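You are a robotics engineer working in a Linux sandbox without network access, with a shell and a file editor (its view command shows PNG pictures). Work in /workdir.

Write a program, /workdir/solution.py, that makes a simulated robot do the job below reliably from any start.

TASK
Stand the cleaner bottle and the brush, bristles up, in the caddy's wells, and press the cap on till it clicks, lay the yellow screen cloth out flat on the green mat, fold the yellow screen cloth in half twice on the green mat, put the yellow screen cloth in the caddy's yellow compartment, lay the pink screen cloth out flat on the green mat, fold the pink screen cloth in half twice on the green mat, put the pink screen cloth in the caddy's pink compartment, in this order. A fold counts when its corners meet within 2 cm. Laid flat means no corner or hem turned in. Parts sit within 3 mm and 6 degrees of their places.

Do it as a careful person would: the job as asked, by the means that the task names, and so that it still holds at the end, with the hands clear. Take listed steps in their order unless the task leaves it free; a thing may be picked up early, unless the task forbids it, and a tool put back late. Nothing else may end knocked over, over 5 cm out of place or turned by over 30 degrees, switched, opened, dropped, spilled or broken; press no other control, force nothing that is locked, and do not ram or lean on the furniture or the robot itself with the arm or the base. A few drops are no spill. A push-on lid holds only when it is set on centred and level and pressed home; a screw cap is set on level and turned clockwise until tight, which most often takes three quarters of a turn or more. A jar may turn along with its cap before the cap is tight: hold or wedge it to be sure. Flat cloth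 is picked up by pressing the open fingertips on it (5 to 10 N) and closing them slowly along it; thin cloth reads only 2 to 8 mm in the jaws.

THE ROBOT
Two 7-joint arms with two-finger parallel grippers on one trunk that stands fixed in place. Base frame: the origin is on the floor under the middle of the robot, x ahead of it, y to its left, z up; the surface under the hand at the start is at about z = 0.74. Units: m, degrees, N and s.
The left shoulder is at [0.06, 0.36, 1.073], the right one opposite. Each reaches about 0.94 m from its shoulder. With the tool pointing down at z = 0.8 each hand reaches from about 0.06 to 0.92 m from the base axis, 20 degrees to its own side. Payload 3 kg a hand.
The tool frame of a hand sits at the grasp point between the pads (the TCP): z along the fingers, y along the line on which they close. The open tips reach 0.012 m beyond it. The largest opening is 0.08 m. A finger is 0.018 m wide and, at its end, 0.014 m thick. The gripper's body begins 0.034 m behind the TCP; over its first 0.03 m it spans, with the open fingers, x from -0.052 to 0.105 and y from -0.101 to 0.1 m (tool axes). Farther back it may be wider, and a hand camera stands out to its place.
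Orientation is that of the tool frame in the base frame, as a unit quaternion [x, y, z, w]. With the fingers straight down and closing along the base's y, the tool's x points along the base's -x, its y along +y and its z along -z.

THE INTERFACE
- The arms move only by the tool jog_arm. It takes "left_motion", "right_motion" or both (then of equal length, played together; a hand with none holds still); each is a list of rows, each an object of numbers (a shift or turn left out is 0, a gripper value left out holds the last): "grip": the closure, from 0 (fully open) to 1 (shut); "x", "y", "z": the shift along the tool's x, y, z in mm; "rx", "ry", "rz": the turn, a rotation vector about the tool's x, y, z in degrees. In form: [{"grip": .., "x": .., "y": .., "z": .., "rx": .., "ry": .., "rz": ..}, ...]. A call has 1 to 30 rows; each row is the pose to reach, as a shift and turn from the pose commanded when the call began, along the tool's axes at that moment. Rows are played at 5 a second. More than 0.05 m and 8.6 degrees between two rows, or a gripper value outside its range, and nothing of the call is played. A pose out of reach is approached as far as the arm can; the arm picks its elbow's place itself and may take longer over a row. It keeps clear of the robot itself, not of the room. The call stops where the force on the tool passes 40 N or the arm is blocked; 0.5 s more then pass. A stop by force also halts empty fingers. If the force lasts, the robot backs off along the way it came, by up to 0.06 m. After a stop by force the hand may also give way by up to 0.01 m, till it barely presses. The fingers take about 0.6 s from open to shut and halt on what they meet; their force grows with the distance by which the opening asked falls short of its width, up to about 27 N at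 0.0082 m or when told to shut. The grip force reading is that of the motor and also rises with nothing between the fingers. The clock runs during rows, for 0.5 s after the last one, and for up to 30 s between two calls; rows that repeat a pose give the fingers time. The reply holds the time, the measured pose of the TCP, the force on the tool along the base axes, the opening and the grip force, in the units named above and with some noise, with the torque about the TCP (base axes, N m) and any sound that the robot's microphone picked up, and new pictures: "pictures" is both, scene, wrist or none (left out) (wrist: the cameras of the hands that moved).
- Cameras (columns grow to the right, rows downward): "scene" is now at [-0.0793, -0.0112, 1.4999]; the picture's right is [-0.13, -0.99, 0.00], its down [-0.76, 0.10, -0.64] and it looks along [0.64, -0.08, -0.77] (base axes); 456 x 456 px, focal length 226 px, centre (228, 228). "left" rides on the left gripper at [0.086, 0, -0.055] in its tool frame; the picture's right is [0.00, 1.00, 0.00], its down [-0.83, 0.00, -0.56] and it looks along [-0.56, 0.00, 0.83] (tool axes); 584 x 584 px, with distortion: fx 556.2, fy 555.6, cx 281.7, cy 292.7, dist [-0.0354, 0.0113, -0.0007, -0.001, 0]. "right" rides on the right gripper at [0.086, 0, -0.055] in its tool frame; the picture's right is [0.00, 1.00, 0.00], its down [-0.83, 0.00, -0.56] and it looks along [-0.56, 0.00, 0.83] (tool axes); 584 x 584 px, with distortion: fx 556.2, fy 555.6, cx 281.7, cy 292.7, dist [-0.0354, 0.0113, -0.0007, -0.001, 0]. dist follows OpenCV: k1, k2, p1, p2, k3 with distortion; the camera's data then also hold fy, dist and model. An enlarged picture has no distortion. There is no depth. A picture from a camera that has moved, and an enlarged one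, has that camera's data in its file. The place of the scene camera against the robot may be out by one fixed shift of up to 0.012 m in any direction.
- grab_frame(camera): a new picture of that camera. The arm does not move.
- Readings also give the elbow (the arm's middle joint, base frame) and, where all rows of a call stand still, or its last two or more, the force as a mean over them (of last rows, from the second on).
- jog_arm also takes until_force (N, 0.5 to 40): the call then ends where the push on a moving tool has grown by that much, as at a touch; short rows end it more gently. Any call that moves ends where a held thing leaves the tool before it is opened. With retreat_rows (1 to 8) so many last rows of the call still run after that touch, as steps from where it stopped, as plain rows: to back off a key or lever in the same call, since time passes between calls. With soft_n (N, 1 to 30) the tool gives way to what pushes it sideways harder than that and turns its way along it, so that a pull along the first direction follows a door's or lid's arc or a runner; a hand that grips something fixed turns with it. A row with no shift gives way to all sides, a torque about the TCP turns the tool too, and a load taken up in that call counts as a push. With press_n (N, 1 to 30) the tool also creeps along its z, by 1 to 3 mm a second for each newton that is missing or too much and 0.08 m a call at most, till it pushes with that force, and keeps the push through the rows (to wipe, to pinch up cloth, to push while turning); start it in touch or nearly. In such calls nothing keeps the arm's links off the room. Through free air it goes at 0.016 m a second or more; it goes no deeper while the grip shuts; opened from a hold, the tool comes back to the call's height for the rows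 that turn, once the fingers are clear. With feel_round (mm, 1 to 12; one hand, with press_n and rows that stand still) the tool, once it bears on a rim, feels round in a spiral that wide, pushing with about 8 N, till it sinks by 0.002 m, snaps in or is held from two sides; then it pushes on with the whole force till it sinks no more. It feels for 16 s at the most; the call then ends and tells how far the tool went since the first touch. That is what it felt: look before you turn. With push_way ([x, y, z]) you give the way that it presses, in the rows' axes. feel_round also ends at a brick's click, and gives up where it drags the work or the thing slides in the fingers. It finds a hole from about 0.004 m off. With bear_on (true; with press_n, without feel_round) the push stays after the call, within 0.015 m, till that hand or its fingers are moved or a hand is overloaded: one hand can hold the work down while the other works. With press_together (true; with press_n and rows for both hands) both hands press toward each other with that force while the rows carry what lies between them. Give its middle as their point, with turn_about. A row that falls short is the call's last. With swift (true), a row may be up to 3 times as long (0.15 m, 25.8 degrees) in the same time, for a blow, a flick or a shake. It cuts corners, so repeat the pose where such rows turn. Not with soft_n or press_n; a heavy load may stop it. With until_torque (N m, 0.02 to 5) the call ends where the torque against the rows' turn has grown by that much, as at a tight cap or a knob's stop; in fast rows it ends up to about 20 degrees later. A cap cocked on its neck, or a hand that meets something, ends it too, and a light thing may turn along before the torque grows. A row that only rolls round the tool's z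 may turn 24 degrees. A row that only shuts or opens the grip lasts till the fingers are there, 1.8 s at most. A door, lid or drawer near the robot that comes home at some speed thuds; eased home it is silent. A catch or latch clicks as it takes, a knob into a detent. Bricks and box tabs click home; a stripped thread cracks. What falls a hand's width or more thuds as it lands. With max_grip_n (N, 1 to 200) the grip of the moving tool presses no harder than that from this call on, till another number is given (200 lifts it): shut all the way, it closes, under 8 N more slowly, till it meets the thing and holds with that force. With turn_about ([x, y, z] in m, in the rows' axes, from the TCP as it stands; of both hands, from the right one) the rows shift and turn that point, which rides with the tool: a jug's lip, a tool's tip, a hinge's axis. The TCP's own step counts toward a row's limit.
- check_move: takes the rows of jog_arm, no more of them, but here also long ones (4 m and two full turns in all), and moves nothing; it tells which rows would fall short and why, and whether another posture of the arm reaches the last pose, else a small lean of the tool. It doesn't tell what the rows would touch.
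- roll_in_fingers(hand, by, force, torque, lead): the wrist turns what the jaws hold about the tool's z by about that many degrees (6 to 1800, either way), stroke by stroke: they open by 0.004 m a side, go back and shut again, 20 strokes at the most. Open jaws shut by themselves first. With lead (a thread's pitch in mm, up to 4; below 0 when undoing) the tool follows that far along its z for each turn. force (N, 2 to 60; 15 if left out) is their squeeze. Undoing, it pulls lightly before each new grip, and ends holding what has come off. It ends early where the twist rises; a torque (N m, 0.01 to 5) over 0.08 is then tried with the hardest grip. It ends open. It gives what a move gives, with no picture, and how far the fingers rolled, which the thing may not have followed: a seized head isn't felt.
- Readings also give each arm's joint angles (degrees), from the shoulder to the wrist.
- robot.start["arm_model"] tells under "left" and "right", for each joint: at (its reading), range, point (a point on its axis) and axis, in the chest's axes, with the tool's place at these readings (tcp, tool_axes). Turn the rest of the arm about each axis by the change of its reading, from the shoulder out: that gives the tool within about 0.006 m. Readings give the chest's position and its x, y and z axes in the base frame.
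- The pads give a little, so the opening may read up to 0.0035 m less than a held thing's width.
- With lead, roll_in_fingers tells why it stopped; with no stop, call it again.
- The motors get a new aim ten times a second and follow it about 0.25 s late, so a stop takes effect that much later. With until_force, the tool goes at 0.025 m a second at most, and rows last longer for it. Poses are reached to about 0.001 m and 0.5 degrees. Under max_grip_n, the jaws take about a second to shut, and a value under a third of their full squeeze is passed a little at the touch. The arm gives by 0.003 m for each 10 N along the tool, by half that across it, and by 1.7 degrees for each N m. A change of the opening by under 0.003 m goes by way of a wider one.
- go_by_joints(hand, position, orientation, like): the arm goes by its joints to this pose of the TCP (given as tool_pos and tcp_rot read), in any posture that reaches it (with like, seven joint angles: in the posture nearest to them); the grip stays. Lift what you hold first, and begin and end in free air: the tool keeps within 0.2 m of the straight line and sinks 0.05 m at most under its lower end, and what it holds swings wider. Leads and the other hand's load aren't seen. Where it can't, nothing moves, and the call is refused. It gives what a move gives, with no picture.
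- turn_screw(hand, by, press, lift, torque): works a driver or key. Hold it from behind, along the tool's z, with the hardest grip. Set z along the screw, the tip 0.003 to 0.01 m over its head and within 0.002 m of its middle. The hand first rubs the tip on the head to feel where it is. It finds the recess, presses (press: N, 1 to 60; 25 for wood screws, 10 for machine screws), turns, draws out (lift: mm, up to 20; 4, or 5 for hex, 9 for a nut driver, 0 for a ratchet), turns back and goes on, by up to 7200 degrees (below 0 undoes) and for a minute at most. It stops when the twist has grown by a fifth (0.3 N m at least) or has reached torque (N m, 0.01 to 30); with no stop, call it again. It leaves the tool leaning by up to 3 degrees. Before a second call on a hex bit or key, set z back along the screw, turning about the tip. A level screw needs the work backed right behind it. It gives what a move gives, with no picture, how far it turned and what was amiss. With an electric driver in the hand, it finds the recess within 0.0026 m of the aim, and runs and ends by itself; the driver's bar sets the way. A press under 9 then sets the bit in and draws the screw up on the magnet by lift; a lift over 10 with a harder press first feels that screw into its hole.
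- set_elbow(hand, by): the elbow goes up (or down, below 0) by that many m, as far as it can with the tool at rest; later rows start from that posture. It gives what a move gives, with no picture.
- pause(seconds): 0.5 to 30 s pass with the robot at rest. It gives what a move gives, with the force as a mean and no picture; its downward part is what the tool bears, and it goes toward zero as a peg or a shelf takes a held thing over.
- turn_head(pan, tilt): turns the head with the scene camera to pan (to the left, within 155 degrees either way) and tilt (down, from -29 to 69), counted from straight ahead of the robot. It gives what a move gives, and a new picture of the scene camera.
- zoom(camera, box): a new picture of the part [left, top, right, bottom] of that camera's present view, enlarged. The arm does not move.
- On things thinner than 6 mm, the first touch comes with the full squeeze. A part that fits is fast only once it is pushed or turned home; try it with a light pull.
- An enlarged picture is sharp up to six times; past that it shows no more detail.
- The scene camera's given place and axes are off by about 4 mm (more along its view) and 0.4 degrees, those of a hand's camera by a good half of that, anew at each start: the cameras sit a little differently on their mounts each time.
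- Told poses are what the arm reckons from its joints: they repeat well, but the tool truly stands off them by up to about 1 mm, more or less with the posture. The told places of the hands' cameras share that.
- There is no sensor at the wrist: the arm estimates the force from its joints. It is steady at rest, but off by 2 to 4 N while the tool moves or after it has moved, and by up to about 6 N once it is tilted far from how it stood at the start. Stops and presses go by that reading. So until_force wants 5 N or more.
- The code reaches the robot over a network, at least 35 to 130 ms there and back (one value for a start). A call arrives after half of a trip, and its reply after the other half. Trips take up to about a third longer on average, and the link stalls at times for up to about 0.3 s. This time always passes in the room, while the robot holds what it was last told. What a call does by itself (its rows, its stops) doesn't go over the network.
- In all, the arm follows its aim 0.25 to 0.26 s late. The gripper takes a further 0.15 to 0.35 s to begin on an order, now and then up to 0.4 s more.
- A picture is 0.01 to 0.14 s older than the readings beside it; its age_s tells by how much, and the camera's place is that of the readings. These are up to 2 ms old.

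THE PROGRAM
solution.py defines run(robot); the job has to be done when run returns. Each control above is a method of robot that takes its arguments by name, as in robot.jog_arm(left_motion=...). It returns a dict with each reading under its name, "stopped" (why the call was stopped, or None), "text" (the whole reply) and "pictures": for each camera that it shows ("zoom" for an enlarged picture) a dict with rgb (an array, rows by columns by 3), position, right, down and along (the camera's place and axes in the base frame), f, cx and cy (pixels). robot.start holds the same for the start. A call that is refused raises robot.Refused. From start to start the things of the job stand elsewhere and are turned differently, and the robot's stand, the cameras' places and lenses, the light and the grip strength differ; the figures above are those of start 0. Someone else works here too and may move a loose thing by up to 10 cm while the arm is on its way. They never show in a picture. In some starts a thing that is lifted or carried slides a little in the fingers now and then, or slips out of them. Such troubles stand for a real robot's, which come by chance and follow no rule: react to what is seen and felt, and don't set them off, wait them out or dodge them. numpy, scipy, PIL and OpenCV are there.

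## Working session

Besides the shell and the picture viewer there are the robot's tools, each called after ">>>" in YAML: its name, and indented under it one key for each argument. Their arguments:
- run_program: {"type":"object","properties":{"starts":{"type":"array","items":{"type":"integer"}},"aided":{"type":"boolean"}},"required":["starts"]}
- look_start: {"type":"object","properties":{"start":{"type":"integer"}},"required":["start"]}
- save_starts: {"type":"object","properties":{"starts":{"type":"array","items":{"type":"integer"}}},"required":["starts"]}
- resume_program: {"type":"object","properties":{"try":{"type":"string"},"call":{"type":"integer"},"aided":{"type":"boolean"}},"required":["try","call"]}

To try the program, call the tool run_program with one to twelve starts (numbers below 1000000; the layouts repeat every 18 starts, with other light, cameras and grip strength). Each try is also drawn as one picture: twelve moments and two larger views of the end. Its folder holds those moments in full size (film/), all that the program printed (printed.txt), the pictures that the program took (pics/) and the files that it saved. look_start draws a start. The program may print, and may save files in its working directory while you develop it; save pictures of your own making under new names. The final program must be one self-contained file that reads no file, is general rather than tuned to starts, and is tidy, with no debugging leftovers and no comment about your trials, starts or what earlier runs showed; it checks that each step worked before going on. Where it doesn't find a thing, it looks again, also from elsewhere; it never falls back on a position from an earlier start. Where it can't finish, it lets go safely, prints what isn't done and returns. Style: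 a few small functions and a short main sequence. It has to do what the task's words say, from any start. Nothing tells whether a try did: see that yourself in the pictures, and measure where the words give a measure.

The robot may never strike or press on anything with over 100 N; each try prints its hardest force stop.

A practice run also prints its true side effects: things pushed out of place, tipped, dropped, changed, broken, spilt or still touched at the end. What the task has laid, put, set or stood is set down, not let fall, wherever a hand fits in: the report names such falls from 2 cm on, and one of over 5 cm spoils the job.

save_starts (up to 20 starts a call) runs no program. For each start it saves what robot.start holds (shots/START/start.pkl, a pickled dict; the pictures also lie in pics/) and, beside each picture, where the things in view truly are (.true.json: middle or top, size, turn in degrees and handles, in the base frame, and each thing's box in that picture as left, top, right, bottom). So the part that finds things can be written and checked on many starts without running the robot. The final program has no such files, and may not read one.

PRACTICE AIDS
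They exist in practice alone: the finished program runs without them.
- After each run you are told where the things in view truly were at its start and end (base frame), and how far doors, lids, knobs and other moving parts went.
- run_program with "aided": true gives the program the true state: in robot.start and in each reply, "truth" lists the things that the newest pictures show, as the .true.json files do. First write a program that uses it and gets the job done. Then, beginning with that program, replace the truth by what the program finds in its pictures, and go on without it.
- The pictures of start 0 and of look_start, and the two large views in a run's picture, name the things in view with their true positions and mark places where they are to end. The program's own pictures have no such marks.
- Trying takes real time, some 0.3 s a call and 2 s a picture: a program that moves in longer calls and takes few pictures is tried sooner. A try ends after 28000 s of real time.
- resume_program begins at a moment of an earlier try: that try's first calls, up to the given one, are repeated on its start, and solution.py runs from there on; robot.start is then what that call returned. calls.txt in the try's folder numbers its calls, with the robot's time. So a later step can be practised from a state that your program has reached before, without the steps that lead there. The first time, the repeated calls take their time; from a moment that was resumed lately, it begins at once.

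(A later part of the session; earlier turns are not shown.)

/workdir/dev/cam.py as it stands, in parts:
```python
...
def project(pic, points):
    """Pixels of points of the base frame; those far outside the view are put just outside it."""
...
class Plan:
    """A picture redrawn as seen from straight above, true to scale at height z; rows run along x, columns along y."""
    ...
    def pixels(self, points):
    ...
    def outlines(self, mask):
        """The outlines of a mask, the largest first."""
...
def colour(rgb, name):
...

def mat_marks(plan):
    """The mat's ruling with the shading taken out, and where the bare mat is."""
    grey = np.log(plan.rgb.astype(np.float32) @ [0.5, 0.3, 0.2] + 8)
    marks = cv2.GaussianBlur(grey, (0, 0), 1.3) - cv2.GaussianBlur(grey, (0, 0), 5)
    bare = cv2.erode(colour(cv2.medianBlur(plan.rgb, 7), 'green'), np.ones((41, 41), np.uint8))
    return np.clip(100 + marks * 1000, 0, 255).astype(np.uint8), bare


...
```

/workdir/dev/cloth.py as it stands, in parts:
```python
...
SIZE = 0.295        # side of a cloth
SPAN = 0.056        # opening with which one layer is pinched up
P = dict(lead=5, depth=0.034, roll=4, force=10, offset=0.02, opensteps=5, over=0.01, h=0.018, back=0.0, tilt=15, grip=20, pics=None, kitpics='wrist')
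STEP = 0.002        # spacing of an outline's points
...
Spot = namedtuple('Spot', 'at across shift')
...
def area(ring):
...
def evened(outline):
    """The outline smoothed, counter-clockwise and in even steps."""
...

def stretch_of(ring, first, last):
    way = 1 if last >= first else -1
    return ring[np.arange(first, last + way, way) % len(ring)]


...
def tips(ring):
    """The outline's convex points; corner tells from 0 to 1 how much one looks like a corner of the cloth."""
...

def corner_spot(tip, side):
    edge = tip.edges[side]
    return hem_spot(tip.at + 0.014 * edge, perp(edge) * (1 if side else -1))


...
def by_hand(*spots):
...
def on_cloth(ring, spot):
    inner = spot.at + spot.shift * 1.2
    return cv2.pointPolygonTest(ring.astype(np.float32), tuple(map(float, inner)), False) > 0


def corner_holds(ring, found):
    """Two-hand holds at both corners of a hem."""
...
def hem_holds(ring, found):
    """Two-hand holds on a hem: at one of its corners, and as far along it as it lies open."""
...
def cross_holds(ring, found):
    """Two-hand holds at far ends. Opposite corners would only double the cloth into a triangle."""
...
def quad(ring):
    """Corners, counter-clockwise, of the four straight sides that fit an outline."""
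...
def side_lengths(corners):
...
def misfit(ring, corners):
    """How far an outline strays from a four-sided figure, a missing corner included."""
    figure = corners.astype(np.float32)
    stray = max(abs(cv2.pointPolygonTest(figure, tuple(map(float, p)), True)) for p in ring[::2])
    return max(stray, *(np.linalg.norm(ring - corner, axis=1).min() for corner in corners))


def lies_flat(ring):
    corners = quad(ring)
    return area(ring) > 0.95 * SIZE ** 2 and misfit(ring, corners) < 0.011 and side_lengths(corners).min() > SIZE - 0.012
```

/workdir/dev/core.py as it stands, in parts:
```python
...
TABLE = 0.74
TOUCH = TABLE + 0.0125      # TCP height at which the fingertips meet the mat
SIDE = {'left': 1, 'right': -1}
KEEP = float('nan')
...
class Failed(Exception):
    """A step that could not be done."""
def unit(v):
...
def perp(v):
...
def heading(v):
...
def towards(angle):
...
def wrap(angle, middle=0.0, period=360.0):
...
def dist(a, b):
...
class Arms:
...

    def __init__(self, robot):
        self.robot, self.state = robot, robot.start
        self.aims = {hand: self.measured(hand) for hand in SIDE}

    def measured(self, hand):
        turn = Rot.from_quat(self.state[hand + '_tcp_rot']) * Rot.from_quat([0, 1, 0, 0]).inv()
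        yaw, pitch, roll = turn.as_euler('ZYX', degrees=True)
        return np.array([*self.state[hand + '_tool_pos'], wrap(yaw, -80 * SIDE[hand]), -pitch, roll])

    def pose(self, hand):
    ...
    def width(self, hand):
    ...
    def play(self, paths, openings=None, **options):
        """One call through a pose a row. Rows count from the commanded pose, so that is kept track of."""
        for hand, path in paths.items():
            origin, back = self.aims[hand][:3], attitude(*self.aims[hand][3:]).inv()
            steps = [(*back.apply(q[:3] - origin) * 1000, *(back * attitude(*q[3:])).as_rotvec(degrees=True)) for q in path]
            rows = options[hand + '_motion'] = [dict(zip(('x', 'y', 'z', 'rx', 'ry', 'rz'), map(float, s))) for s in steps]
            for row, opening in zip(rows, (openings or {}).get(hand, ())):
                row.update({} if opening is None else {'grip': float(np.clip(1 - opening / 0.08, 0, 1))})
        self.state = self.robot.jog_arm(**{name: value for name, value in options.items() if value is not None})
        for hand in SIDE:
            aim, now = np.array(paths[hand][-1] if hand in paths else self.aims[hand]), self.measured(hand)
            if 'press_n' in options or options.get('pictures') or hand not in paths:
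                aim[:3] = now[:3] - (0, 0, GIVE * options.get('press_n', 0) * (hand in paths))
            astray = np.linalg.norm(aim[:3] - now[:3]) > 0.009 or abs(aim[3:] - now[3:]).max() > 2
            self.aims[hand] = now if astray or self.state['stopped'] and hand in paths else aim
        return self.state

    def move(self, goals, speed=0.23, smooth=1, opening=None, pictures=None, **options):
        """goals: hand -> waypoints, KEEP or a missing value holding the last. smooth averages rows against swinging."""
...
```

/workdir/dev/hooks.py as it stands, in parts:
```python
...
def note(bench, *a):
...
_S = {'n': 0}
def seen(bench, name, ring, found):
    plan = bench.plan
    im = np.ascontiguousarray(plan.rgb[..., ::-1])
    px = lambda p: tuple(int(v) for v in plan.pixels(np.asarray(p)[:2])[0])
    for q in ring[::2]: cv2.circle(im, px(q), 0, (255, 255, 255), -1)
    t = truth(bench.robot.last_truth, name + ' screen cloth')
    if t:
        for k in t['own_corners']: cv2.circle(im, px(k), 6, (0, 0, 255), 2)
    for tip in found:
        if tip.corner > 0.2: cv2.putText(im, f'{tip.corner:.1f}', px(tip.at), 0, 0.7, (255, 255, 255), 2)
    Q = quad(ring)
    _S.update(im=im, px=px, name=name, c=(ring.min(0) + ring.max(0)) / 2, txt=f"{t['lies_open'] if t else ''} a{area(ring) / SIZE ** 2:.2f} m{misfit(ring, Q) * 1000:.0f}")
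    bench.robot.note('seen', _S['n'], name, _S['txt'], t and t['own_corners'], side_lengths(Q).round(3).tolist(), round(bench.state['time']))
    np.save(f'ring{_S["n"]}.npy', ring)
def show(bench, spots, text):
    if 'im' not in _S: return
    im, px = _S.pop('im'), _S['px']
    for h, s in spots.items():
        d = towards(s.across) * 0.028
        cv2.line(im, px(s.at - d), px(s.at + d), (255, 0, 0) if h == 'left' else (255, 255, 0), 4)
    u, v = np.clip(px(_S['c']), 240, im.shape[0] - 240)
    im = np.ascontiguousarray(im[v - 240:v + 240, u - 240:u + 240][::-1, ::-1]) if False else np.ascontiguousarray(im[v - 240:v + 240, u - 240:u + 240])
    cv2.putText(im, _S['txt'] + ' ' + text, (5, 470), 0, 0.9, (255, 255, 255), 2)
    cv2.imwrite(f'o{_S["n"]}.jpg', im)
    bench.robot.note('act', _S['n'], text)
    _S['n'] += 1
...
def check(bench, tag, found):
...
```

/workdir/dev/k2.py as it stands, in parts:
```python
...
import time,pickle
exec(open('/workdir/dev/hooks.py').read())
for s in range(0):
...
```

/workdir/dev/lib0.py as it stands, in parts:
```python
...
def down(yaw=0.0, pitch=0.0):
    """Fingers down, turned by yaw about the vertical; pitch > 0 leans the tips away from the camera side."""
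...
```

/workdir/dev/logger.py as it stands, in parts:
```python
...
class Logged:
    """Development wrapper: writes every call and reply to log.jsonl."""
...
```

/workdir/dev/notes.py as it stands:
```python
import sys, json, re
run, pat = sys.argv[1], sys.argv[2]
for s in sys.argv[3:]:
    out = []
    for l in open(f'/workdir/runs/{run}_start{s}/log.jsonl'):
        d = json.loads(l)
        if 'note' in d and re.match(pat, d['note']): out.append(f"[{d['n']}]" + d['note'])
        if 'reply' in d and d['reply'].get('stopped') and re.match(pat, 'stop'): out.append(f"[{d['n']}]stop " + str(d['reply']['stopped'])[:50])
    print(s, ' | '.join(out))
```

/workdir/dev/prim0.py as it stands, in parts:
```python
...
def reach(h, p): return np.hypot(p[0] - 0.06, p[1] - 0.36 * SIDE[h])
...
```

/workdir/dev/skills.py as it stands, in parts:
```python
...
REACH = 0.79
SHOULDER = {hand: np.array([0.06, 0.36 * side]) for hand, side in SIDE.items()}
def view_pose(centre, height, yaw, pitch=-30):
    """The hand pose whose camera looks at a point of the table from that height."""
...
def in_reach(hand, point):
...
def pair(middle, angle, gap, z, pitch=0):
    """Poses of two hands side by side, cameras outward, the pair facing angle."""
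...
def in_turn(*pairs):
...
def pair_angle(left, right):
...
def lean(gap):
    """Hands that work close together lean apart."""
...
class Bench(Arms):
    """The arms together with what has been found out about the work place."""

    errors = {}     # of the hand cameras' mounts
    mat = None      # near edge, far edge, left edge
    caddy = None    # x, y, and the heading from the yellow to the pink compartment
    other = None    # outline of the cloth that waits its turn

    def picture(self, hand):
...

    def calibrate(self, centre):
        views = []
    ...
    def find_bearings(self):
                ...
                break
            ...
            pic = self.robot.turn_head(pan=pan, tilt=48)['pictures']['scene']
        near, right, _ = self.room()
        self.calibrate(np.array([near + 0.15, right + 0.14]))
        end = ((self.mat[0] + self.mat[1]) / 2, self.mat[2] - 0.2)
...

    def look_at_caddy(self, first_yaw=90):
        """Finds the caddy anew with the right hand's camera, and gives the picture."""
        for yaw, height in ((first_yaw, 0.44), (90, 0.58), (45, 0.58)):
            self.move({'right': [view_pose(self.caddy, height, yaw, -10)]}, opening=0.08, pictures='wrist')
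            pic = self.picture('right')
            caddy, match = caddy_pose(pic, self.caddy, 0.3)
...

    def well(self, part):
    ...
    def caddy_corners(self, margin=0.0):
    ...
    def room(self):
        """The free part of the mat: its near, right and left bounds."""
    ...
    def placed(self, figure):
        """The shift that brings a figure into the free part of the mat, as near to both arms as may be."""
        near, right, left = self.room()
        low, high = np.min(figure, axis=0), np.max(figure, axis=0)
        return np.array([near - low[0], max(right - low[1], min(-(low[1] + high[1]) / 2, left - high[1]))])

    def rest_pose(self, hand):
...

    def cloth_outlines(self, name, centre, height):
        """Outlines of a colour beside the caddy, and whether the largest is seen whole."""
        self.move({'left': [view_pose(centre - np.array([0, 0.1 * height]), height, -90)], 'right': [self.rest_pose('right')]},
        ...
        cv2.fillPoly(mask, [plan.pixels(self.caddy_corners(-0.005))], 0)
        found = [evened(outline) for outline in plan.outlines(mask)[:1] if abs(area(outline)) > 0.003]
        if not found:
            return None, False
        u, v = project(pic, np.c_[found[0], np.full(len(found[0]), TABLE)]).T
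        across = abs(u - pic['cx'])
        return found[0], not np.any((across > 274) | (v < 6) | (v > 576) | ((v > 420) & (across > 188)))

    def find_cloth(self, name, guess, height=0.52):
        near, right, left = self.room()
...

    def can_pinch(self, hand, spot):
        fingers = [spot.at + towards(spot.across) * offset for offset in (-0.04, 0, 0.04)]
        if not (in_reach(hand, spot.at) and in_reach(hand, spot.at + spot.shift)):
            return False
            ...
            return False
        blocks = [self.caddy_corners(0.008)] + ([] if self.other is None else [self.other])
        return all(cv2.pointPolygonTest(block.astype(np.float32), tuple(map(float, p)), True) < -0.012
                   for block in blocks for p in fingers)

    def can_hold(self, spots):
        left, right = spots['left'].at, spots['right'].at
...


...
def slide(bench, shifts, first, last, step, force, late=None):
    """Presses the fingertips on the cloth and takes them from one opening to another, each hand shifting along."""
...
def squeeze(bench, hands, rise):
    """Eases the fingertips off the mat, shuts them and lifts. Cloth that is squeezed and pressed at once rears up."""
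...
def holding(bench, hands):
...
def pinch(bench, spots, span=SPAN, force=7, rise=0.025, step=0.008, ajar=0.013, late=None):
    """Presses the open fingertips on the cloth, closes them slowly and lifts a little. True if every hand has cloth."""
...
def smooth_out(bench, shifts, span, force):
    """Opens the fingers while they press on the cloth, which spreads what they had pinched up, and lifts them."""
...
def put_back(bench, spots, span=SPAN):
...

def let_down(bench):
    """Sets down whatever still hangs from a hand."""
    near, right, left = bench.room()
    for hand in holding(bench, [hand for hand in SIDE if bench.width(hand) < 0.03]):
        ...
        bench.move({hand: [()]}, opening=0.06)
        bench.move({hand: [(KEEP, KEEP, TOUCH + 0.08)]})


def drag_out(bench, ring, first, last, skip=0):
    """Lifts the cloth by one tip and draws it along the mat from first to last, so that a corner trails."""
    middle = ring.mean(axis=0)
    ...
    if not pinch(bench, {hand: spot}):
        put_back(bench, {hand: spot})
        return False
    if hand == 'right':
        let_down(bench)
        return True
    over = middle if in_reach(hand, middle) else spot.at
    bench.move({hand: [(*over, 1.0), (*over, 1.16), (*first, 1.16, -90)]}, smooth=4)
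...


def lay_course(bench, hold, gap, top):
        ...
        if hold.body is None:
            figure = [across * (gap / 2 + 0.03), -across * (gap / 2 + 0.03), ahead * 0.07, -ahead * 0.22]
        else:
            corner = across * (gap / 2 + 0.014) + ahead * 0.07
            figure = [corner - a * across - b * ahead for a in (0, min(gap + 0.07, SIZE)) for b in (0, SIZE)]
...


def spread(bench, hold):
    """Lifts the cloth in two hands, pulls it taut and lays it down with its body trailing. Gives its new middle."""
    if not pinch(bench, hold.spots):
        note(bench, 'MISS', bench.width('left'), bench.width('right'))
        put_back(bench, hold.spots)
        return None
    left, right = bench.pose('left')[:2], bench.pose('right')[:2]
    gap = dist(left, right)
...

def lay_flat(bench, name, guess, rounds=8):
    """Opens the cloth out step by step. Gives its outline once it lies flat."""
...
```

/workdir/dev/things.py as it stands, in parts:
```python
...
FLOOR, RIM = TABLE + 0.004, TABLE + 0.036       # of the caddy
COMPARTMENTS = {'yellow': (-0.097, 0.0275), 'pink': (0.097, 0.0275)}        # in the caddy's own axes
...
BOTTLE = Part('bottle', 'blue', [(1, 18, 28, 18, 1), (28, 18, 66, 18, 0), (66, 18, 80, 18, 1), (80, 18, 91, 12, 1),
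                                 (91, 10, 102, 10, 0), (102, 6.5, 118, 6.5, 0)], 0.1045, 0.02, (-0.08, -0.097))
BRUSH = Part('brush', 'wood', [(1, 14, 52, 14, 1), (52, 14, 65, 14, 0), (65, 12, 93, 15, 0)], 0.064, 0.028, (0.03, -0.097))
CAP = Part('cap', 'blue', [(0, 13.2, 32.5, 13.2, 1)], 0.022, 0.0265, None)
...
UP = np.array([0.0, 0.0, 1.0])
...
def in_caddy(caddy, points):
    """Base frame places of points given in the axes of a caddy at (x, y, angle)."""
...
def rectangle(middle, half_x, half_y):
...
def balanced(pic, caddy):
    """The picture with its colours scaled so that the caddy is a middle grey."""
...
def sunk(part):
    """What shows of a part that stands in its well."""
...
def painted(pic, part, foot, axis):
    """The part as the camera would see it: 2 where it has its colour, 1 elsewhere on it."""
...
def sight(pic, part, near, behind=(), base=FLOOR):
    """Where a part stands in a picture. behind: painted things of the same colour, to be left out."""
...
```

```bash
cd /workdir; ls runs/032_start3/pics | head -40; python3 - <<'E'
import cv2,glob,numpy as np
fs=sorted(glob.glob('runs/032_start3/pics/*left.png'))
print(fs)
E
cat dev/off.py
```

```text
066_left.json
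066_left.png
066_right.json
066_right.png
067_left.json
067_left.png
067_right.json
067_right.png
071_left.json
071_left.png
071_right.json
071_right.png
072_left.json
072_left.png
072_right.json
072_right.png
074_left.json
074_left.png
074_right.json
074_right.png
075_left.json
075_left.png
075_right.json
075_right.png
077_left.json
077_left.png
077_right.json
077_right.png
079_left.json
079_left.png
079_right.json
079_right.png
083_left.json
083_left.png
083_right.json
083_right.png
084_left.json
084_left.png
084_right.json
084_right.png
['runs/032_start3/pics/066_left.png', 'runs/032_start3/pics/067_left.png', 'runs/032_start3/pics/071_left.png', 'runs/032_start3/pics/072_left.png', 'runs/032_start3/pics/074_left.png', 'runs/032_start3/pics/075_left.png', 'runs/032_start3/pics/077_left.png', 'runs/032_start3/pics/079_left.png', 'runs/032_start3/pics/083_left.png', 'runs/032_start3/pics/084_left.png', 'runs/032_start3/pics/086_left.png', 'runs/032_start3/pics/087_left.png', 'runs/032_start3/pics/089_left.png', 'runs/032_start3/pics/091_left.png']
import json, sys, glob, os
from itertools import combinations
exec(open('/workdir/dev/core.py').read()); DEBUG = True
exec(open('/workdir/dev/cam.py').read())
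def load(p):
    j = json.load(open(p + '.json'))
    j = j.get('camera', j)
    pic = {k: (np.array(v) if isinstance(v, list) else v) for k, v in j.items()}
    pic['rgb'] = np.ascontiguousarray(cv2.imread(p + '.png')[..., ::-1])
    return pic
exec(open('/workdir/dev/cloth.py').read()); exec(open('/workdir/dev/things.py').read())
def samples(run):
    for d in sorted(glob.glob(f'/workdir/runs/{run}_start*')):
        for l in open(d + '/log.jsonl'):
            j = json.loads(l)
            if j.get('note', '').startswith('seen'):
                w = j['note'].split(' ', 6); n = int(w[1])
                try: K = np.array(eval(w[6][:w[6].index(']]') + 2]))
                except Exception: continue
                yield d.split('_start')[1] + '.' + str(n), w[2], np.load(f'{d}/ring{n}.npy'), K
```

```bash
cd /workdir; python3 - <<'E'
import cv2,numpy as np
ims=[]
for n in (0,1,2):
    im=cv2.imread(f'runs/032_start3/o{n}.jpg'); 
    g=np.log(im.astype(np.float32)@[0.2,0.4,0.4]+8).astype(np.float32)
    h=cv2.GaussianBlur(g,(0,0),1)-cv2.GaussianBlur(g,(0,0),6)
    e=cv2.cvtColor(np.clip(128+h*1500,0,255).astype(np.uint8),cv2.COLOR_GRAY2BGR)
    ims.append(np.vstack([im,e]))
cv2.imwrite('view/a.png',np.hstack(ims))
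E
```

```text
(no output)
```

View /workdir/view/a.png

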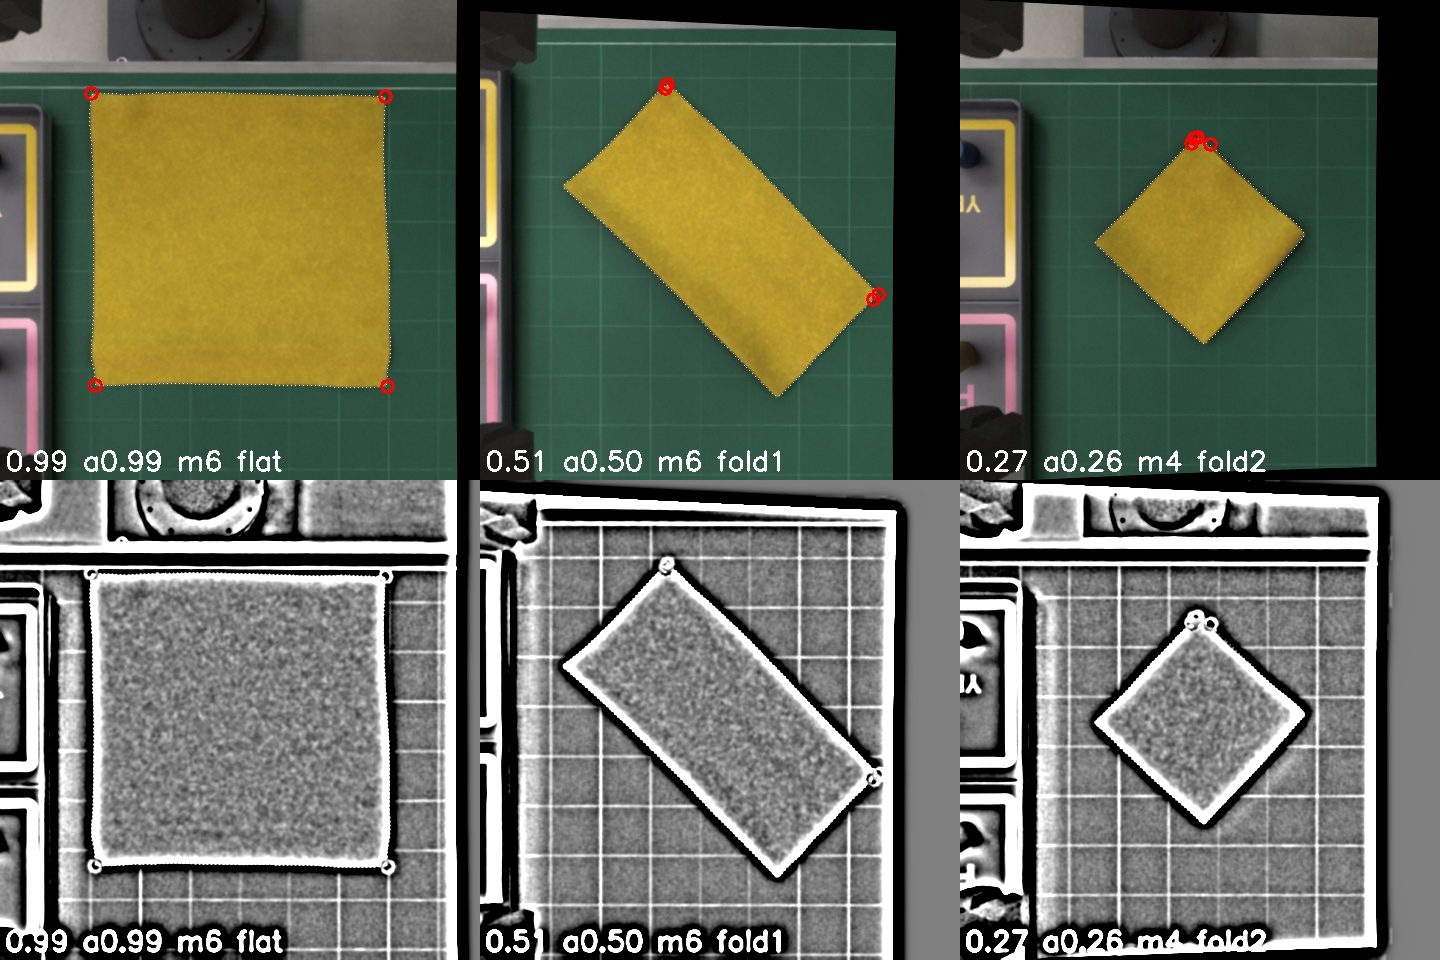

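```bash
cd /workdir; rm -rf dev_bak4; cp -r dev dev_bak4; python3 - <<'E'
import re
p='dev/core.py'; s=open(p).read()
s=s.replace("""        self.robot, self.state = robot, robot.start
""","""        self.robot, self.state, self.sounds = robot, robot.start, ''
""")
s=s.replace("""        for hand in SIDE:
            aim, now = np.array""","""        self.sounds += str(self.state.get('heard') or '')
        for hand in SIDE:
            aim, now = np.array""")
open(p,'w').write(s)

p='dev/skills.py'; s=open(p).read()
s=s.replace('''    errors = {}     # of the hand cameras' mounts
    mat = None      # near edge, far edge, left edge
    caddy = None    # x, y, and the heading from the yellow to the pink compartment
    other = None    # outline of the cloth that waits its turn
''','''    def __init__(self, robot):
        super().__init__(robot)
        self.errors = {}        # of the hand cameras' mounts
        self.mat = None         # near edge, far edge, left edge
        self.caddy = None       # x, y, and the heading from the yellow to the pink compartment
        self.places = {}        # where each part and cloth was last seen or put
        self.other = None       # outline of the cloth that waits its turn
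''')
s=s.replace('''        near, right, _ = self.room()
        self.calibrate(''','''        near, right, left = self.room()
        self.places = {name: cloth_middle(pic, name, self.caddy, (near + 0.2, left)) for name in COMPARTMENTS}
        self.calibrate(''')
s=s.replace('''    def look_at_caddy(self, first_yaw=90):
        """Finds the caddy anew with the right hand's camera, and gives the picture."""
        for yaw, height in ((first_yaw, 0.44), (90, 0.58), (45, 0.58)):
            self.move({'right': [view_pose(self.caddy, height, yaw, -10)]}, opening=0.08, pictures='wrist')
''','''    def look_at_caddy(self, *first_view):
        """Finds the caddy anew with the right hand's camera from (height, yaw, pitch), and gives the picture."""
        for view in (first_view, (0.58, 90, -10), (0.58, 45, -10)):
            self.move({'right': [view_pose(self.caddy, *view)]}, opening=0.08, pictures='wrist')
''')
s=s.replace('''    def cloth_outlines(self, name, centre, height):
        """Outlines of a colour beside the caddy, and whether the largest is seen whole."""''','''    def cloth_outline(self, name, centre, height):
        """The largest outline of a colour beside the caddy, and whether it is seen whole."""''')
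a=s.index("    def find_cloth("); b=s.index("    def can_pinch(")
s=s[:a]+'''    def find_cloth(self, name, height=0.52):
        """The cloth's outline, looked for where it should be and then all over the mat. None if it is not there."""
        near, right, left = self.room()
        others = [np.array([x, y]) for y in (left, right + 0.1) for x in (near + 0.28, near + 0.1)]
        centre = self.places[name]
        for _ in range(7):
            ring, whole = self.cloth_outline(name, np.array([np.clip(centre[0], 0.42, 0.74), centre[1]]), height)
            if whole or ring is None and not others:
                break
            centre, height = others.pop(0) if ring is None else (ring.min(axis=0) + ring.max(axis=0)) / 2, 0.58
        if ring is not None:
            self.places[name] = ring.mean(axis=0)
            seen(self, name, ring)
        return ring

    def cloth_in_caddy(self, name):
        plan = Plan(self.look_at_caddy(0.47, 90, -26), self.caddy, 0.28, FLOOR + 0.004)
        within = cv2.fillPoly(np.zeros(plan.rgb.shape[:2], np.uint8), [plan.pixels(self.caddy_corners(0.03))], 1)
        ring = largest(plan, cv2.morphologyEx(colour(plan.rgb, name) & within, cv2.MORPH_OPEN, disc(19)))
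        seen(self, name, ring, plan)
        return ring

    def on_mat(self, points, margin):
        return all(self.mat[0] - margin < x < self.mat[1] + margin and y < self.mat[2] + margin for x, y in points)

'''+s[b:]
s=s.replace('''        found = [evened(outline) for outline in plan.outlines(mask)[:1] if abs(area(outline)) > 0.003]
        if not found:
            return None, False
        u, v = project(pic, np.c_[found[0], np.full(len(found[0]), TABLE)]).T
        across = abs(u - pic['cx'])
        return found[0], not''','''        ring = largest(plan, mask)
        if ring is None:
            return None, False
        u, v = project(pic, np.c_[ring, np.full(len(ring), TABLE)]).T
        across = abs(u - pic['cx'])
        return ring, not''')
a=s.index("        if not (in_reach(hand, spot.at) and"); b=s.index("    def can_hold(")
s=s[:a]+'''        blocks = [self.caddy_corners(0.008)] + ([] if self.other is None else [self.other])
        return (in_reach(hand, spot.at) and in_reach(hand, spot.at + spot.shift) and self.on_mat(fingers, 0.014)
                and all(depth_in(block, finger) < -0.012 for block in blocks for finger in fingers))

'''+s[b:]
s=s.replace("""figure = [across * (gap / 2 + 0.03), -across * (gap / 2 + 0.03), ahead * 0.07, -ahead * 0.22]""","""figure = [across * (gap / 2 + 0.03), -across * (gap / 2 + 0.03), ahead * 0.08, -ahead * 0.22]""")
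s=s.replace("corner = across * (gap / 2 + 0.014) + ahead * 0.07","corner = across * (gap / 2 + 0.014) + ahead * 0.085")
s=s.replace('''def spread(bench, hold):
    """Lifts the cloth in two hands, pulls it taut and lays it down with its body trailing. Gives its new middle."""
    if not pinch(bench, hold.spots):
        note(bench, 'MISS', bench.width('left'), bench.width('right'))
        put_back(bench, hold.spots)
        return None
''','''def spread(bench, hold, span):
    """Lifts the cloth in two hands, pulls it taut and lays it down with its body trailing. Gives its new middle."""
    spots = {hand: widened(spot, span) for hand, spot in hold.spots.items()}
    if not pinch(bench, spots, span):
        note(bench, 'MISS', bench.width('left'), bench.width('right'))
        put_back(bench, spots, span)
        return None
''')
s=s.replace('''def drag_out(bench, ring, first, last, skip=0):
    """Lifts the cloth by one tip and draws it along the mat from first to last, so that a corner trails."""''','''def drag_out(bench, ring, first, last, skip=0):
    """Lifts the cloth by one tip and draws it along the mat from first to last. Gives its new middle."""''')
s=s.replace('''        put_back(bench, {hand: spot})
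        return False
    if hand == 'right':
        let_down(bench)
        return True
''','''        note(bench, 'MISS', bench.width(hand))
        put_back(bench, {hand: spot})
        return None
    if hand == 'right':
        return let_down(bench)
''')
s=s.replace('''    bench.move({hand: [(KEEP, KEEP, TOUCH + 0.08)]})
    return True


def lay_course''','''    bench.move({hand: [(KEEP, KEEP, TOUCH + 0.08)]})
    return (first + last) / 2


def lay_course''')
s=s.replace('''    """Sets down whatever still hangs from a hand."""''','''    """Sets down the cloth that still hangs from a hand, and gives its new middle."""''')
s=s.replace('''        bench.move({hand: [(KEEP, KEEP, TOUCH + 0.08)]})


def drag_out''','''        bench.move({hand: [(KEEP, KEEP, TOUCH + 0.08)]})
    return np.array([near + 0.12, right + 0.2])


def drag_out''')
s=s.replace('''        let_down(bench)
        return middle
''','''        return let_down(bench)
''')
a=s.index("def lay_flat(")
s=s[:a]+'''def nip(bench, at, yaw, shift, roll=0):
    """A pinch of the right hand, which leans away from the caddy's wells. True if it has cloth."""
    above = (*at, TOUCH + 0.14, yaw, -12, roll)
    bench.move({'left': [bench.rest_pose('left')], 'right': [above, (*at, TOUCH + 0.016)]}, opening=0.06, max_grip_n=200)
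    slide(bench, {'right': shift}, 0.06, 0.014, 0.005, 7)
    squeeze(bench, ['right'], 0.004)
    return bool(holding(bench, ['right']))


def fetch_back(bench, name):
    """Takes a cloth out of the caddy and lays it on the mat."""
    for attempt in range(4):
        ring = bench.cloth_in_caddy(name)
        if ring is None:
            return
        show(bench, {}, 'fetch')
        places = [in_caddy(bench.caddy, np.add(middle, offset)) for middle in COMPARTMENTS.values()
                  for offset in product((-0.035, 0, 0.035), (0, 0.03, 0.06))]
        at = sorted(places, key=lambda place: -depth_in(ring, place))[attempt]
        if nip(bench, at, bench.caddy[2] + 90, np.zeros(2)):
            bench.places[name] = let_down(bench)
            return
        bench.move({'right': [(KEEP, KEEP, TOUCH + 0.14)]})


def on_the_mat(bench, name):
    """The cloth's outline on the mat; it is fetched if it lies in the caddy."""
    ring = bench.find_cloth(name)
    if ring is None:
        fetch_back(bench, name)
        ring = bench.find_cloth(name)
    if ring is None:
        raise Failed(f'the {name} cloth is not to be found')
    return ring


def best_hold(bench, ring, crosswise, skip):
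    found = tips(ring)
    holds = [*corner_holds(ring, found), *hem_holds(ring, found), *(cross_holds(ring, found) if crosswise else ())]
    holds = sorted((hold for hold in holds if hold.worth > 0.11 and bench.can_hold(hold.spots)), key=lambda hold: -hold.worth)
    return holds[min(skip, len(holds) - 1)] if holds else None


def lay_flat(bench, name):
    """Opens the cloth out step by step until it lies flat where it can be folded. Gives its corners."""
    misses, stalls, widest, crosswise = 0, 0, 0, True
    for turn in range(P['rounds']):
        ring = on_the_mat(bench, name)
        corners = quad(ring)
        if has_shape(ring, SIZE, SIZE, 0.011 + P['slack'] * turn) and bench.on_mat(corners, 0.004) and first_creases(bench, corners):
            return corners
        stalls, widest = (0, area(ring)) if area(ring) > widest + 0.002 else (stalls + (not misses), widest)
        hold = best_hold(bench, ring, crosswise, misses // 2) if misses < 4 and stalls < 4 else None
        if hold:
            show(bench, hold.spots, f'{"x" if hold.body is None else "h" if hold.corner_hand else "c"}{hold.worth:.1f}')
            middle = spread(bench, hold, SPAN + 0.014 * (misses % 2))
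        else:
            near, right, _ = bench.room()
            middle = drag_out(bench, ring, np.array([near + 0.1, right + 0.02]), np.array([near + 0.1, right + 0.44]), misses)
            widest = 0
        misses = misses + 1 if middle is None else 0
        if middle is not None:
            bench.places[name], crosswise = middle, not hold or hold.body is not None
    raise Failed(f'the {name} cloth does not come to lie flat')


def move_aside(bench, name):
    """Gathers the cloth that has to wait at the mat's far left if it is in the other's way."""
    near, right, left = bench.room()
    x, y = min(bench.mat[1] - 0.1, 0.8), bench.mat[2] - 0.085
    for attempt in range(3):
        ring = on_the_mat(bench, name)
        if attempt == 2 or not np.any((ring[:, 0] < near + 0.33) & (ring[:, 1] < min(right + 0.38, left - 0.04))):
            break
        if drag_out(bench, ring, np.array([x - 0.08, y]), np.array([x + 0.02, y]), attempt) is not None:
            bench.places[name] = np.array([x - 0.04, y])
    show(bench, {}, 'aside')
    return ring
'''
open(p,'w').write(s)

p='dev/cloth.py'; s=open(p).read()
s=s.replace("grip=20, pics=None, kitpics='wrist')","grip=20, pics=None, kitpics=None, rounds=12, slack=0.0008, froll=0, fz=0.007, ftol=0.016)")
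s=s.replace('''def stretch_of(''','''def largest(plan, mask):
    """The outline of a mask's largest patch, if that is large enough for a cloth."""
    return next((evened(outline) for outline in plan.outlines(mask)[:1] if abs(area(outline)) > 0.003), None)


def depth_in(ring, point):
    """How far a point lies inside an outline; below zero outside."""
    return cv2.pointPolygonTest(ring.astype(np.float32), (float(point[0]), float(point[1])), True)


def cloth_middle(pic, name, caddy, guess):
    """Roughly where the head's camera sees a cloth beside the caddy, else the guess."""
    plan = Plan(pic, guess, 0.4, step=0.003)
    mask = cv2.fillPoly(colour(plan.rgb, name), [plan.pixels(in_caddy(caddy, rectangle((0, 0), 0.23, 0.16)))], 0)
    ring = largest(plan, mask)
    return np.array(guess) if ring is None else ring.mean(axis=0)


def stretch_of(''')
s=s.replace('''def corner_spot(''','''def widened(spot, span):
    return Spot(spot.at + spot.shift * (span / SPAN - 1), spot.across, spot.shift * span / SPAN)


def corner_spot(''')
s=s.replace('''    inner = spot.at + spot.shift * 1.2
    return cv2.pointPolygonTest(ring.astype(np.float32), tuple(map(float, inner)), False) > 0
''','''    return depth_in(ring, spot.at + spot.shift * 1.2) > 0
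''')
s=s.replace('''    figure = corners.astype(np.float32)
    stray = max(abs(cv2.pointPolygonTest(figure, tuple(map(float, p)), True)) for p in ring[::2])
''','''    stray = max(abs(depth_in(corners, point)) for point in ring[::2])
''')
a=s.index("def lies_flat(")
s=s[:a]+'''def has_shape(ring, short, long, slack):
    """Whether an outline is a rectangle of that size."""
    corners = quad(ring)
    sides = side_lengths(corners).reshape(2, 2)
    sides = sides[:, np.argsort(sides.sum(axis=0))]
    return misfit(ring, corners) < slack and abs(sides - (short, long)).max() < slack
'''
open(p,'w').write(s)

p='dev/cam.py'; s=open(p).read()
s=s.replace('''def mat_marks(''','''def disc(size):
    return cv2.getStructuringElement(cv2.MORPH_ELLIPSE, (size, size))


def mat_marks(''')
open(p,'w').write(s)

p='dev/hooks.py'; s=open(p).read()
s=s.replace('''def seen(bench, name, ring, found):
    plan = bench.plan
''','''def seen(bench, name, ring, plan=None):
    if ring is None: return
    show(bench, {}, '')
    plan, found = plan or bench.plan, tips(ring)
''')
s=s.replace('''    _S.update(im=im''','''    D = t and sorted(round(1000 * np.linalg.norm(np.subtract(a, b))) for a, b in combinations(t['own_corners'], 2))
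    bench.robot.note('shape', _S['n'], name, t and t['lies_open'], D, (side_lengths(Q) * 1000).round().astype(int).tolist(), round(misfit(ring, Q) * 1000))
    _S.update(im=im''')
s=s.replace("u, v = np.clip(px(_S['c']), 240, im.shape[0] - 240)","u, v = np.clip(px(_S['c']), 240, im.shape[0] - 240)")
open(p,'w').write(s)
E
cat > dev/fold.py <<'E'


# ---------------------------------------------------------------- folding and putting away

DESCENT = ((0.2, 0.905), (0.16, 0.86), (0.03, 0.775))       # of a doubled cloth: distance to go, TCP height


def middle_line(corners, side):
    """Pinches at the middles of a side and of the one opposite."""
    a, b = ((corners[k] + corners[(k + 1) % 4]) / 2 for k in (side, side + 2))
    return by_hand(*[Spot(end + way * 0.016, heading(way) + 90, np.zeros(2))
                     for end, way in ((a, unit(b - a)), (b, unit(a - b)))])


def first_creases(bench, corners):
    """The middle lines of a flat cloth that the hands can take, the handier one first."""
    lines = [middle_line(corners, side) for side in (0, 1)]
    return sorted(filter(bench.can_hold, lines), key=lambda spots: abs(pair_angle(spots['left'].at, spots['right'].at)))


def fold_course(bench, gap, angles):
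    """The pair's angle, the way of the drag and its end that leave a folded cloth within easy reach."""
    courses = []
    for angle, way in angles:
        ahead = way * towards(angle)
        figure = [perp(ahead) * side * (gap / 2 + 0.016) + ahead * depth for side in (1, -1) for depth in (0.045, -0.17)]
        end = bench.placed(figure) + (0.01, 0)
        pairs = [pair(end - ahead * back, angle, gap, 0) for back in (0, DESCENT[0][0])]
        if angle:
            pairs.append(pair(end - ahead * 0.045, -angle, SIZE / 2 - 0.032, 0))
        strain = max(max(dist(pose, SHOULDER[hand]) - REACH, 0.3 - pose[0]) for poses in pairs for hand, pose in poses.items())
        courses.append((strain, angle, ahead, end))
    return min(courses, key=lambda course: course[0])[1:]


def leaning(poses, ahead, roll):
    """The same poses with the fingers pointing that many degrees ahead."""
    return {hand: (*pose[:5], roll * np.sign(towards(pose[3] + 90) @ ahead)) for hand, pose in poses.items()}


def fold(bench, name, spots, angles, layers, late=None):
    """Lifts the cloth by a middle line, so that it hangs double, and lays it down. Gives the side of the new crease."""
    span, ajar, least = ((0.06, 0.013, 0.0009), (0.08, 0.016, 0.0031))[layers - 1]
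    show(bench, spots, f'fold{layers}')
    pinch(bench, spots, span, P['force'], 0.008, 0.005, ajar, late)
    if not all(least < bench.width(hand) < 0.009 for hand in SIDE):
        note(bench, 'MISS', bench.width('left'), bench.width('right'))
        put_back(bench, spots, span)
        return None
    left, right = spots['left'].at, spots['right'].at
    gap = dist(left, right)
    angle, ahead, end = fold_course(bench, gap, angles)
    note(bench, 'held', bench.width('left'), bench.width('right'), angle, ahead.round(1).tolist())
    roll = P['froll'] * (layers - 1)
    lifted = pair((left + right) / 2, pair_angle(left, right), gap, DESCENT[0][1], lean(gap))
    course = [leaning(pair(end - ahead * back, angle, gap, z, lean(gap)), ahead, -roll * (z < 0.85)) for back, z in (*DESCENT, (0, TOUCH + P['fz']))]
    bench.move(in_turn(lifted, course[0]), speed=0.12, smooth=4, pictures=P['pics'])
    note(bench, 'hang', bench.width('left'), bench.width('right'))
    if len(holding(bench, SIDE)) < 2:
        bench.places[name] = let_down(bench)
        return None
    bench.move(in_turn(*course[1:]), speed=0.1, smooth=4, pictures=P['pics'])
    note(bench, 'laid', bench.width('left'), bench.width('right'))
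    bench.move({hand: [()] for hand in SIDE}, opening=0.07 if not roll else 0.04, pictures=P['pics'])
    bench.move({hand: [(KEEP, KEEP, TOUCH + 0.08)] for hand in SIDE})
    bench.places[name] = end - ahead * 0.045
    return ahead


def fold_in_half(bench, name, corners):
    """Folds a flat cloth and lays it aslant, so that both hands get at its new middle line. Gives its corners and crease."""
    crease = fold(bench, name, first_creases(bench, corners)[0], list(product((-45, 45), (1, -1))), 1)
    ring = bench.find_cloth(name, 0.45)
    if crease is not None and ring is not None and has_shape(ring, SIZE / 2, SIZE, P['ftol']):
        return quad(ring), crease
    return None


def fold_again(bench, name, corners, first_crease):
    """Folds a doubled cloth. The hand at the first crease pinches first, for there the layers rise together."""
    for _ in range(2):
        spots = middle_line(corners, int(np.argmax(side_lengths(corners)[:2])))
        if not bench.can_hold(spots):
            break
        crease = fold(bench, name, spots, [(0, -1)], 2, min(SIDE, key=lambda hand: spots[hand].at @ first_crease))
        ring = bench.find_cloth(name, 0.45)
        if ring is None or not has_shape(ring, SIZE / 2, SIZE if crease is None else SIZE / 2, P['ftol']):
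            break
        corners = quad(ring)
        if crease is not None:
            return corners, crease
    return None


def take_packet(bench, corners, crease):
    """Takes the folded cloth by the middle of its last crease and lifts it till it hangs. True if it is held."""
    k = max(range(4), key=lambda k: (corners[k] + corners[(k + 1) % 4]) @ crease)
    middle, ahead = (corners[k] + corners[(k + 1) % 4]) / 2, -perp(unit(corners[(k + 1) % 4] - corners[k]))
    yaw = wrap(heading(ahead) + 90, 80, 180)
    show(bench, {}, 'stow')
    nip(bench, middle + ahead * (0.03 - P['depth']), yaw, -ahead * 0.023, P['roll'] * np.sign(towards(yaw - 90) @ ahead))
    note(bench, 'held', bench.width('right'))
    if bench.width('right') < 0.0025:
        smooth_out(bench, {'right': ahead * 0.023}, 0.06, 5)
        return False
    bench.move({'right': [(*(middle - ahead * 0.07), 0.85, KEEP, KEEP, 0), (*(middle - ahead * 0.12), 0.93)]}, speed=0.1, smooth=3, pictures=P['pics'])
    return bool(holding(bench, ['right']))


def lay_in(bench, name):
    """Lays the hanging cloth into its compartment, from the far wall to the near one."""
    centre, along = in_caddy(bench.caddy, np.add(COMPARTMENTS[name], (0, 0.005))), towards(bench.caddy[2])
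    course = [(*(centre + along * x), z, bench.caddy[2] + 90, -12, roll) for x, z, roll in
              ((0.07, 0.935, -20), (0.07, 0.885, -20), (0.035, 0.85, -20), (-0.03, 0.79, -10), (-0.045, FLOOR + 0.021, -5))]
    bench.move({'right': course[:1]}, speed=0.12, smooth=4, pictures=P['pics'])
    note(bench, 'over', bench.width('right'), round(dist(bench.pose('right'), course[0]), 3))
    bench.move({'right': course[1:]}, speed=0.08, smooth=3, pictures=P['pics'])
    bench.move({'right': [()]}, opening=0.05, pictures=P['pics'])
    bench.move({'right': [(KEEP, KEEP, 0.92)]})


def stow(bench, name, corners, crease):
    """Puts the folded cloth into its compartment. True if it is seen there, still folded."""
    for _ in range(3):
        if take_packet(bench, corners, crease):
            break
        ring = bench.find_cloth(name, 0.45)
        if ring is None or not has_shape(ring, SIZE / 2, SIZE / 2, P['ftol']):
            return False
        corners = quad(ring)
    else:
        return False
    lay_in(bench, name)
    ring = bench.cloth_in_caddy(name)
    show(bench, {}, 'stowed')
    walls = in_caddy(bench.caddy, rectangle(COMPARTMENTS[name], 0.104, 0.102))
    if ring is not None and 0.19 < area(ring) / SIZE ** 2 < 0.36 and all(depth_in(walls, point) > 0 for point in ring):
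        return True
    fetch_back(bench, name)
    return False


def put_away(bench, name):
    """Lays a cloth flat, folds it twice and stows it. After a step that went wrong it begins anew."""
    for _ in range(P['attempts']):
        half = fold_in_half(bench, name, lay_flat(bench, name))
        bench.look_at_caddy(0.47, 90, -26)
        packet = half and fold_again(bench, name, *half)
        if packet and stow(bench, name, *packet):
            return
    raise Failed(f'the {name} cloth does not stay neatly folded')
E
cat > dev/kit.py <<'E'


# ---------------------------------------------------------------- bottle, brush and cap

HOVER = FLOOR + 0.155       # TCP height from which the fingers clear every part
VIEWS = ((0.44, 90, -10), (0.36, 50, 8), (0.36, 115, 8), (0.4, 10, -10))       # height, yaw, pitch
ASIDE = sorted((0.0027 * (i * towards(0) + j * towards(60)) for i, j in product(range(-2, 3), repeat=2)), key=np.linalg.norm)


def height_of(part):
    return part.sections[-1][2] / 1000


def parts_seen(bench, pic):
    """The parts that stand upright, by name."""
    found, behind = {}, []
    for part in (BOTTLE, BRUSH, CAP):
        shapes = [part, sunk(part)] if part.well else [part]
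        sights = [sight(pic, shape, bench.caddy, behind) for shape in shapes]
        sights = [s for s, shape in zip(sights, shapes) if s and s.match > 0.6
                  and (not part.well or (shape is not part) == (dist(s.foot, bench.well(part)) < 0.01))]
        if sights:
            found[part.name] = sights[0].foot
            behind.append(painted(pic, part, sights[0].foot, UP))
    check(bench, 'parts', found)
    bench.places.update(found)
    return found


def survey(bench, wanted):
    """Looks over the caddy, from one side after another until the wanted part is seen. Gives its place."""
    for view in VIEWS:
        found = parts_seen(bench, bench.look_at_caddy(*view))
        if wanted.name in found:
            return found[wanted.name]
    raise Failed(f'the {wanted.name} is not to be seen standing')


def others_than(bench, part):
    """Place and top of the other tall parts."""
    return [(bench.places[other.name][:2], FLOOR + height_of(other)) for other in (BOTTLE, BRUSH)
            if other is not part and other.name in bench.places]


def free_yaw(bench, part, place):
    """The hand's heading that keeps it clear of taller parts, and its fingers of the caddy's walls."""
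    z = place[2] + part.grip_height
    taller = [at - place[:2] for at, top in others_than(bench, part) if top > z + 0.025]
    walls = [in_caddy(bench.caddy, rectangle(middle, 0.096, 0.094)) for middle in COMPARTMENTS.values() if z < RIM + 0.015]

    def clearance(yaw):
        ahead, across = towards(yaw), towards(yaw + 90)
        gaps = [max(way @ ahead - 0.052, -way @ ahead - 0.105, abs(way @ across) - 0.101) - 0.013 for way in taller]
        gaps += [abs(depth_in(wall, place[:2] + across * offset)) - 0.012 for wall in walls for offset in (-0.03, 0.03)]
        return min(gaps + [0.02]) - abs(yaw - 90) * 1e-5
    return max(range(0, 161, 10), key=clearance)


def held(bench):
    return bench.width('right') > 0.008


def take(bench, part):
    """Takes a standing part from above, after a last look from close by. True if it is in the fingers."""
    for _ in range(3):
        place = bench.places[part.name]
        bench.move({'right': [(*place[:2], HOVER, free_yaw(bench, part, place), 0, 0)]}, opening=0.08, pictures='wrist')
        if part.name not in parts_seen(bench, balanced(bench.picture('right'), bench.caddy)):
            return False
        if dist(place, bench.places[part.name]) < 0.015:
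            break
    place = bench.places[part.name]
    reply = bench.move({'right': [(*place[:2], HOVER - 0.005), (*place[:2], FLOOR + part.grip_height)]},
                       speed=0.1, opening=part.grip_width + 0.018)
    if not reply['stopped']:
        bench.move({'right': [()]}, opening=0, max_grip_n=200)
    if abs(bench.width('right') - part.grip_width) < 0.006:
        return True
    let_go(bench, part)
    return False


def let_go(bench, part):
    bench.move({'right': [()]}, opening=part.grip_width + 0.018)
    bench.move({'right': [(KEEP, KEEP, max(HOVER, bench.pose('right')[2] + 0.04))]})


def carry(bench, part, goal, over):
    """Brings the held part over the goal, its foot just above the height over and the parts on its way."""
    way = np.linspace(bench.pose('right')[:2], goal[:2], 20)
    tops = [top for at, top in others_than(bench, part) if np.linalg.norm(way - at, axis=1).min() < 0.06]
    z = max(over, *tops, RIM) + 0.014 + part.grip_height
    bench.move({'right': [(KEEP, KEEP, z), (*goal[:2], z, free_yaw(bench, part, goal))]}, speed=0.12, smooth=2, pictures=P['kitpics'])


def lower(bench, part, z):
    """Lowers the held part until it bears on something. Gives how far its foot then is above z."""
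    bench.move({'right': [(KEEP, KEEP, z + part.grip_height - 0.003)]}, speed=0.025, until_force=6)
    note(bench, 'lowered', round(bench.pose('right')[2] - part.grip_height - z, 4), bench.state.get('heard'))
    return bench.pose('right')[2] - part.grip_height - z


def fit(bench, part, goal, over, sits):
    """Tries the held part at the goal and round about it until it sits; else it is put back. Then it is let go."""
    origin, done = bench.places[part.name], False
    carry(bench, part, goal, over)
    for aside in ASIDE[:19 if part.well else 7]:
        if not held(bench):
            break
        if aside.any():
            z = max(bench.pose('right')[2], over + part.grip_height) + 0.006
            bench.move({'right': [(KEEP, KEEP, z), goal[:2] + aside]}, speed=0.05)
        done = held(bench) and sits(lower(bench, part, goal[2]))
        if done:
            break
    if held(bench) and not done:
        carry(bench, part, origin, over)
        lower(bench, part, FLOOR)
    let_go(bench, part)
    return done


def stand_in_well(bench, part):
    for _ in range(6):
        if dist(survey(bench, part), bench.well(part)) < 0.008:
            return
        if take(bench, part):
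            fit(bench, part, np.r_[bench.well(part), FLOOR], RIM, lambda gap: gap < 0.02 and held(bench))
    raise Failed(f'the {part.name} does not go into its well')


def press_cap_on(bench):
    def clicks(_):
        if 'snap' not in bench.sounds and held(bench):
            bench.play({'right': [bench.pose('right')] * 5}, press_n=25, feel_round=5)
            note(bench, 'felt', round(bench.pose('right')[2] - CAP.grip_height - FLOOR - 0.09, 4), bench.state.get('heard'))
        return 'snap' in bench.sounds

    for _ in range(5):
        survey(bench, CAP)
        bench.sounds = ''
        if take(bench, CAP) and fit(bench, CAP, np.r_[bench.well(BOTTLE), FLOOR + 0.09], FLOOR + height_of(BOTTLE), clicks):
            return
    raise Failed('the cap does not click on')
E
cat > dev/main.py <<'E'


# ---------------------------------------------------------------- the job

def put_away_cloths(bench, name, waiting=None):
    bench.other = waiting and move_aside(bench, waiting)
    put_away(bench, name)


def run(robot):
    robot = Logged(robot)
    vary(robot)
    bench = Bench(robot)
    steps = [('finding the mat and the caddy', Bench.find_bearings),
             ('standing the bottle in its well', stand_in_well, BOTTLE),
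             ('standing the brush in its well', stand_in_well, BRUSH),
             ('pressing the cap on', press_cap_on),
             ('folding the yellow cloth and putting it away', put_away_cloths, 'yellow', 'pink'),
             ('folding the pink cloth and putting it away', put_away_cloths, 'pink')]
    try:
        while steps:
            _, step, *arguments = steps[0]
            step(bench, *arguments)
            note(bench, 'DONE', steps[0][0][:24], round(bench.state['time']))
            dump(bench)
            steps.pop(0)
    except (Failed, robot.Refused) as trouble:
        print(f'Stopped: {trouble}. Not done:', '; '.join(step[0] for step in steps))
    show(bench, {}, 'end')
    bench.move({hand: [(KEEP, KEEP, max(bench.pose(hand)[2], 1.0))] for hand in SIDE}, opening=0.08)
E
cat >> dev/hooks.py <<'E'

def dump(bench):
    if bench.errors and 'dumped' not in _S:
        _S['dumped'] = 1
        note(bench, 'errors', {h: e.round(5).tolist() for h, e in bench.errors.items()}); note(bench, 'mat', np.round(bench.mat, 3).tolist())
E
sed -i 's/ftol=0.016)/ftol=0.016, attempts=2)/' dev/cloth.py
grep -n "heard" runs/025_start19/log.jsonl | python3 -c "
import sys,json
for l in sys.stdin:
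    d=json.loads(l.split(':',1)[1])
    if 'reply' in d and d['reply'].get('heard'): print(d['n'], repr(d['reply']['heard']))
"; python3 dev/notes.py 025 'carried cap' 18 19 21 22 23 24 25 28 31 33
```

```text
31 'snap'
18 [28]carried cap [0.6, 1.1] z0.876 t0
19 [29]carried cap [0.4, 2.1] z0.876 t0
21 [29]carried cap [-0.0, 0.1] z0.876 t0
22 [28]carried cap [0.4, -0.3] z0.876 t0
23 [29]carried cap [-0.4, -0.9] z0.876 t1
24 [28]carried cap [0.7, -0.3] z0.876 t0
25 [28]carried cap [0.7, -1.6] z0.876 t1
28 [28]carried cap [-0.4, 1.1] z0.876 t0
31 [35]carried cap [-0.4, 0.6] z0.876 t0
33 [27]carried cap [0.7, 2.2] z0.875 t0
```

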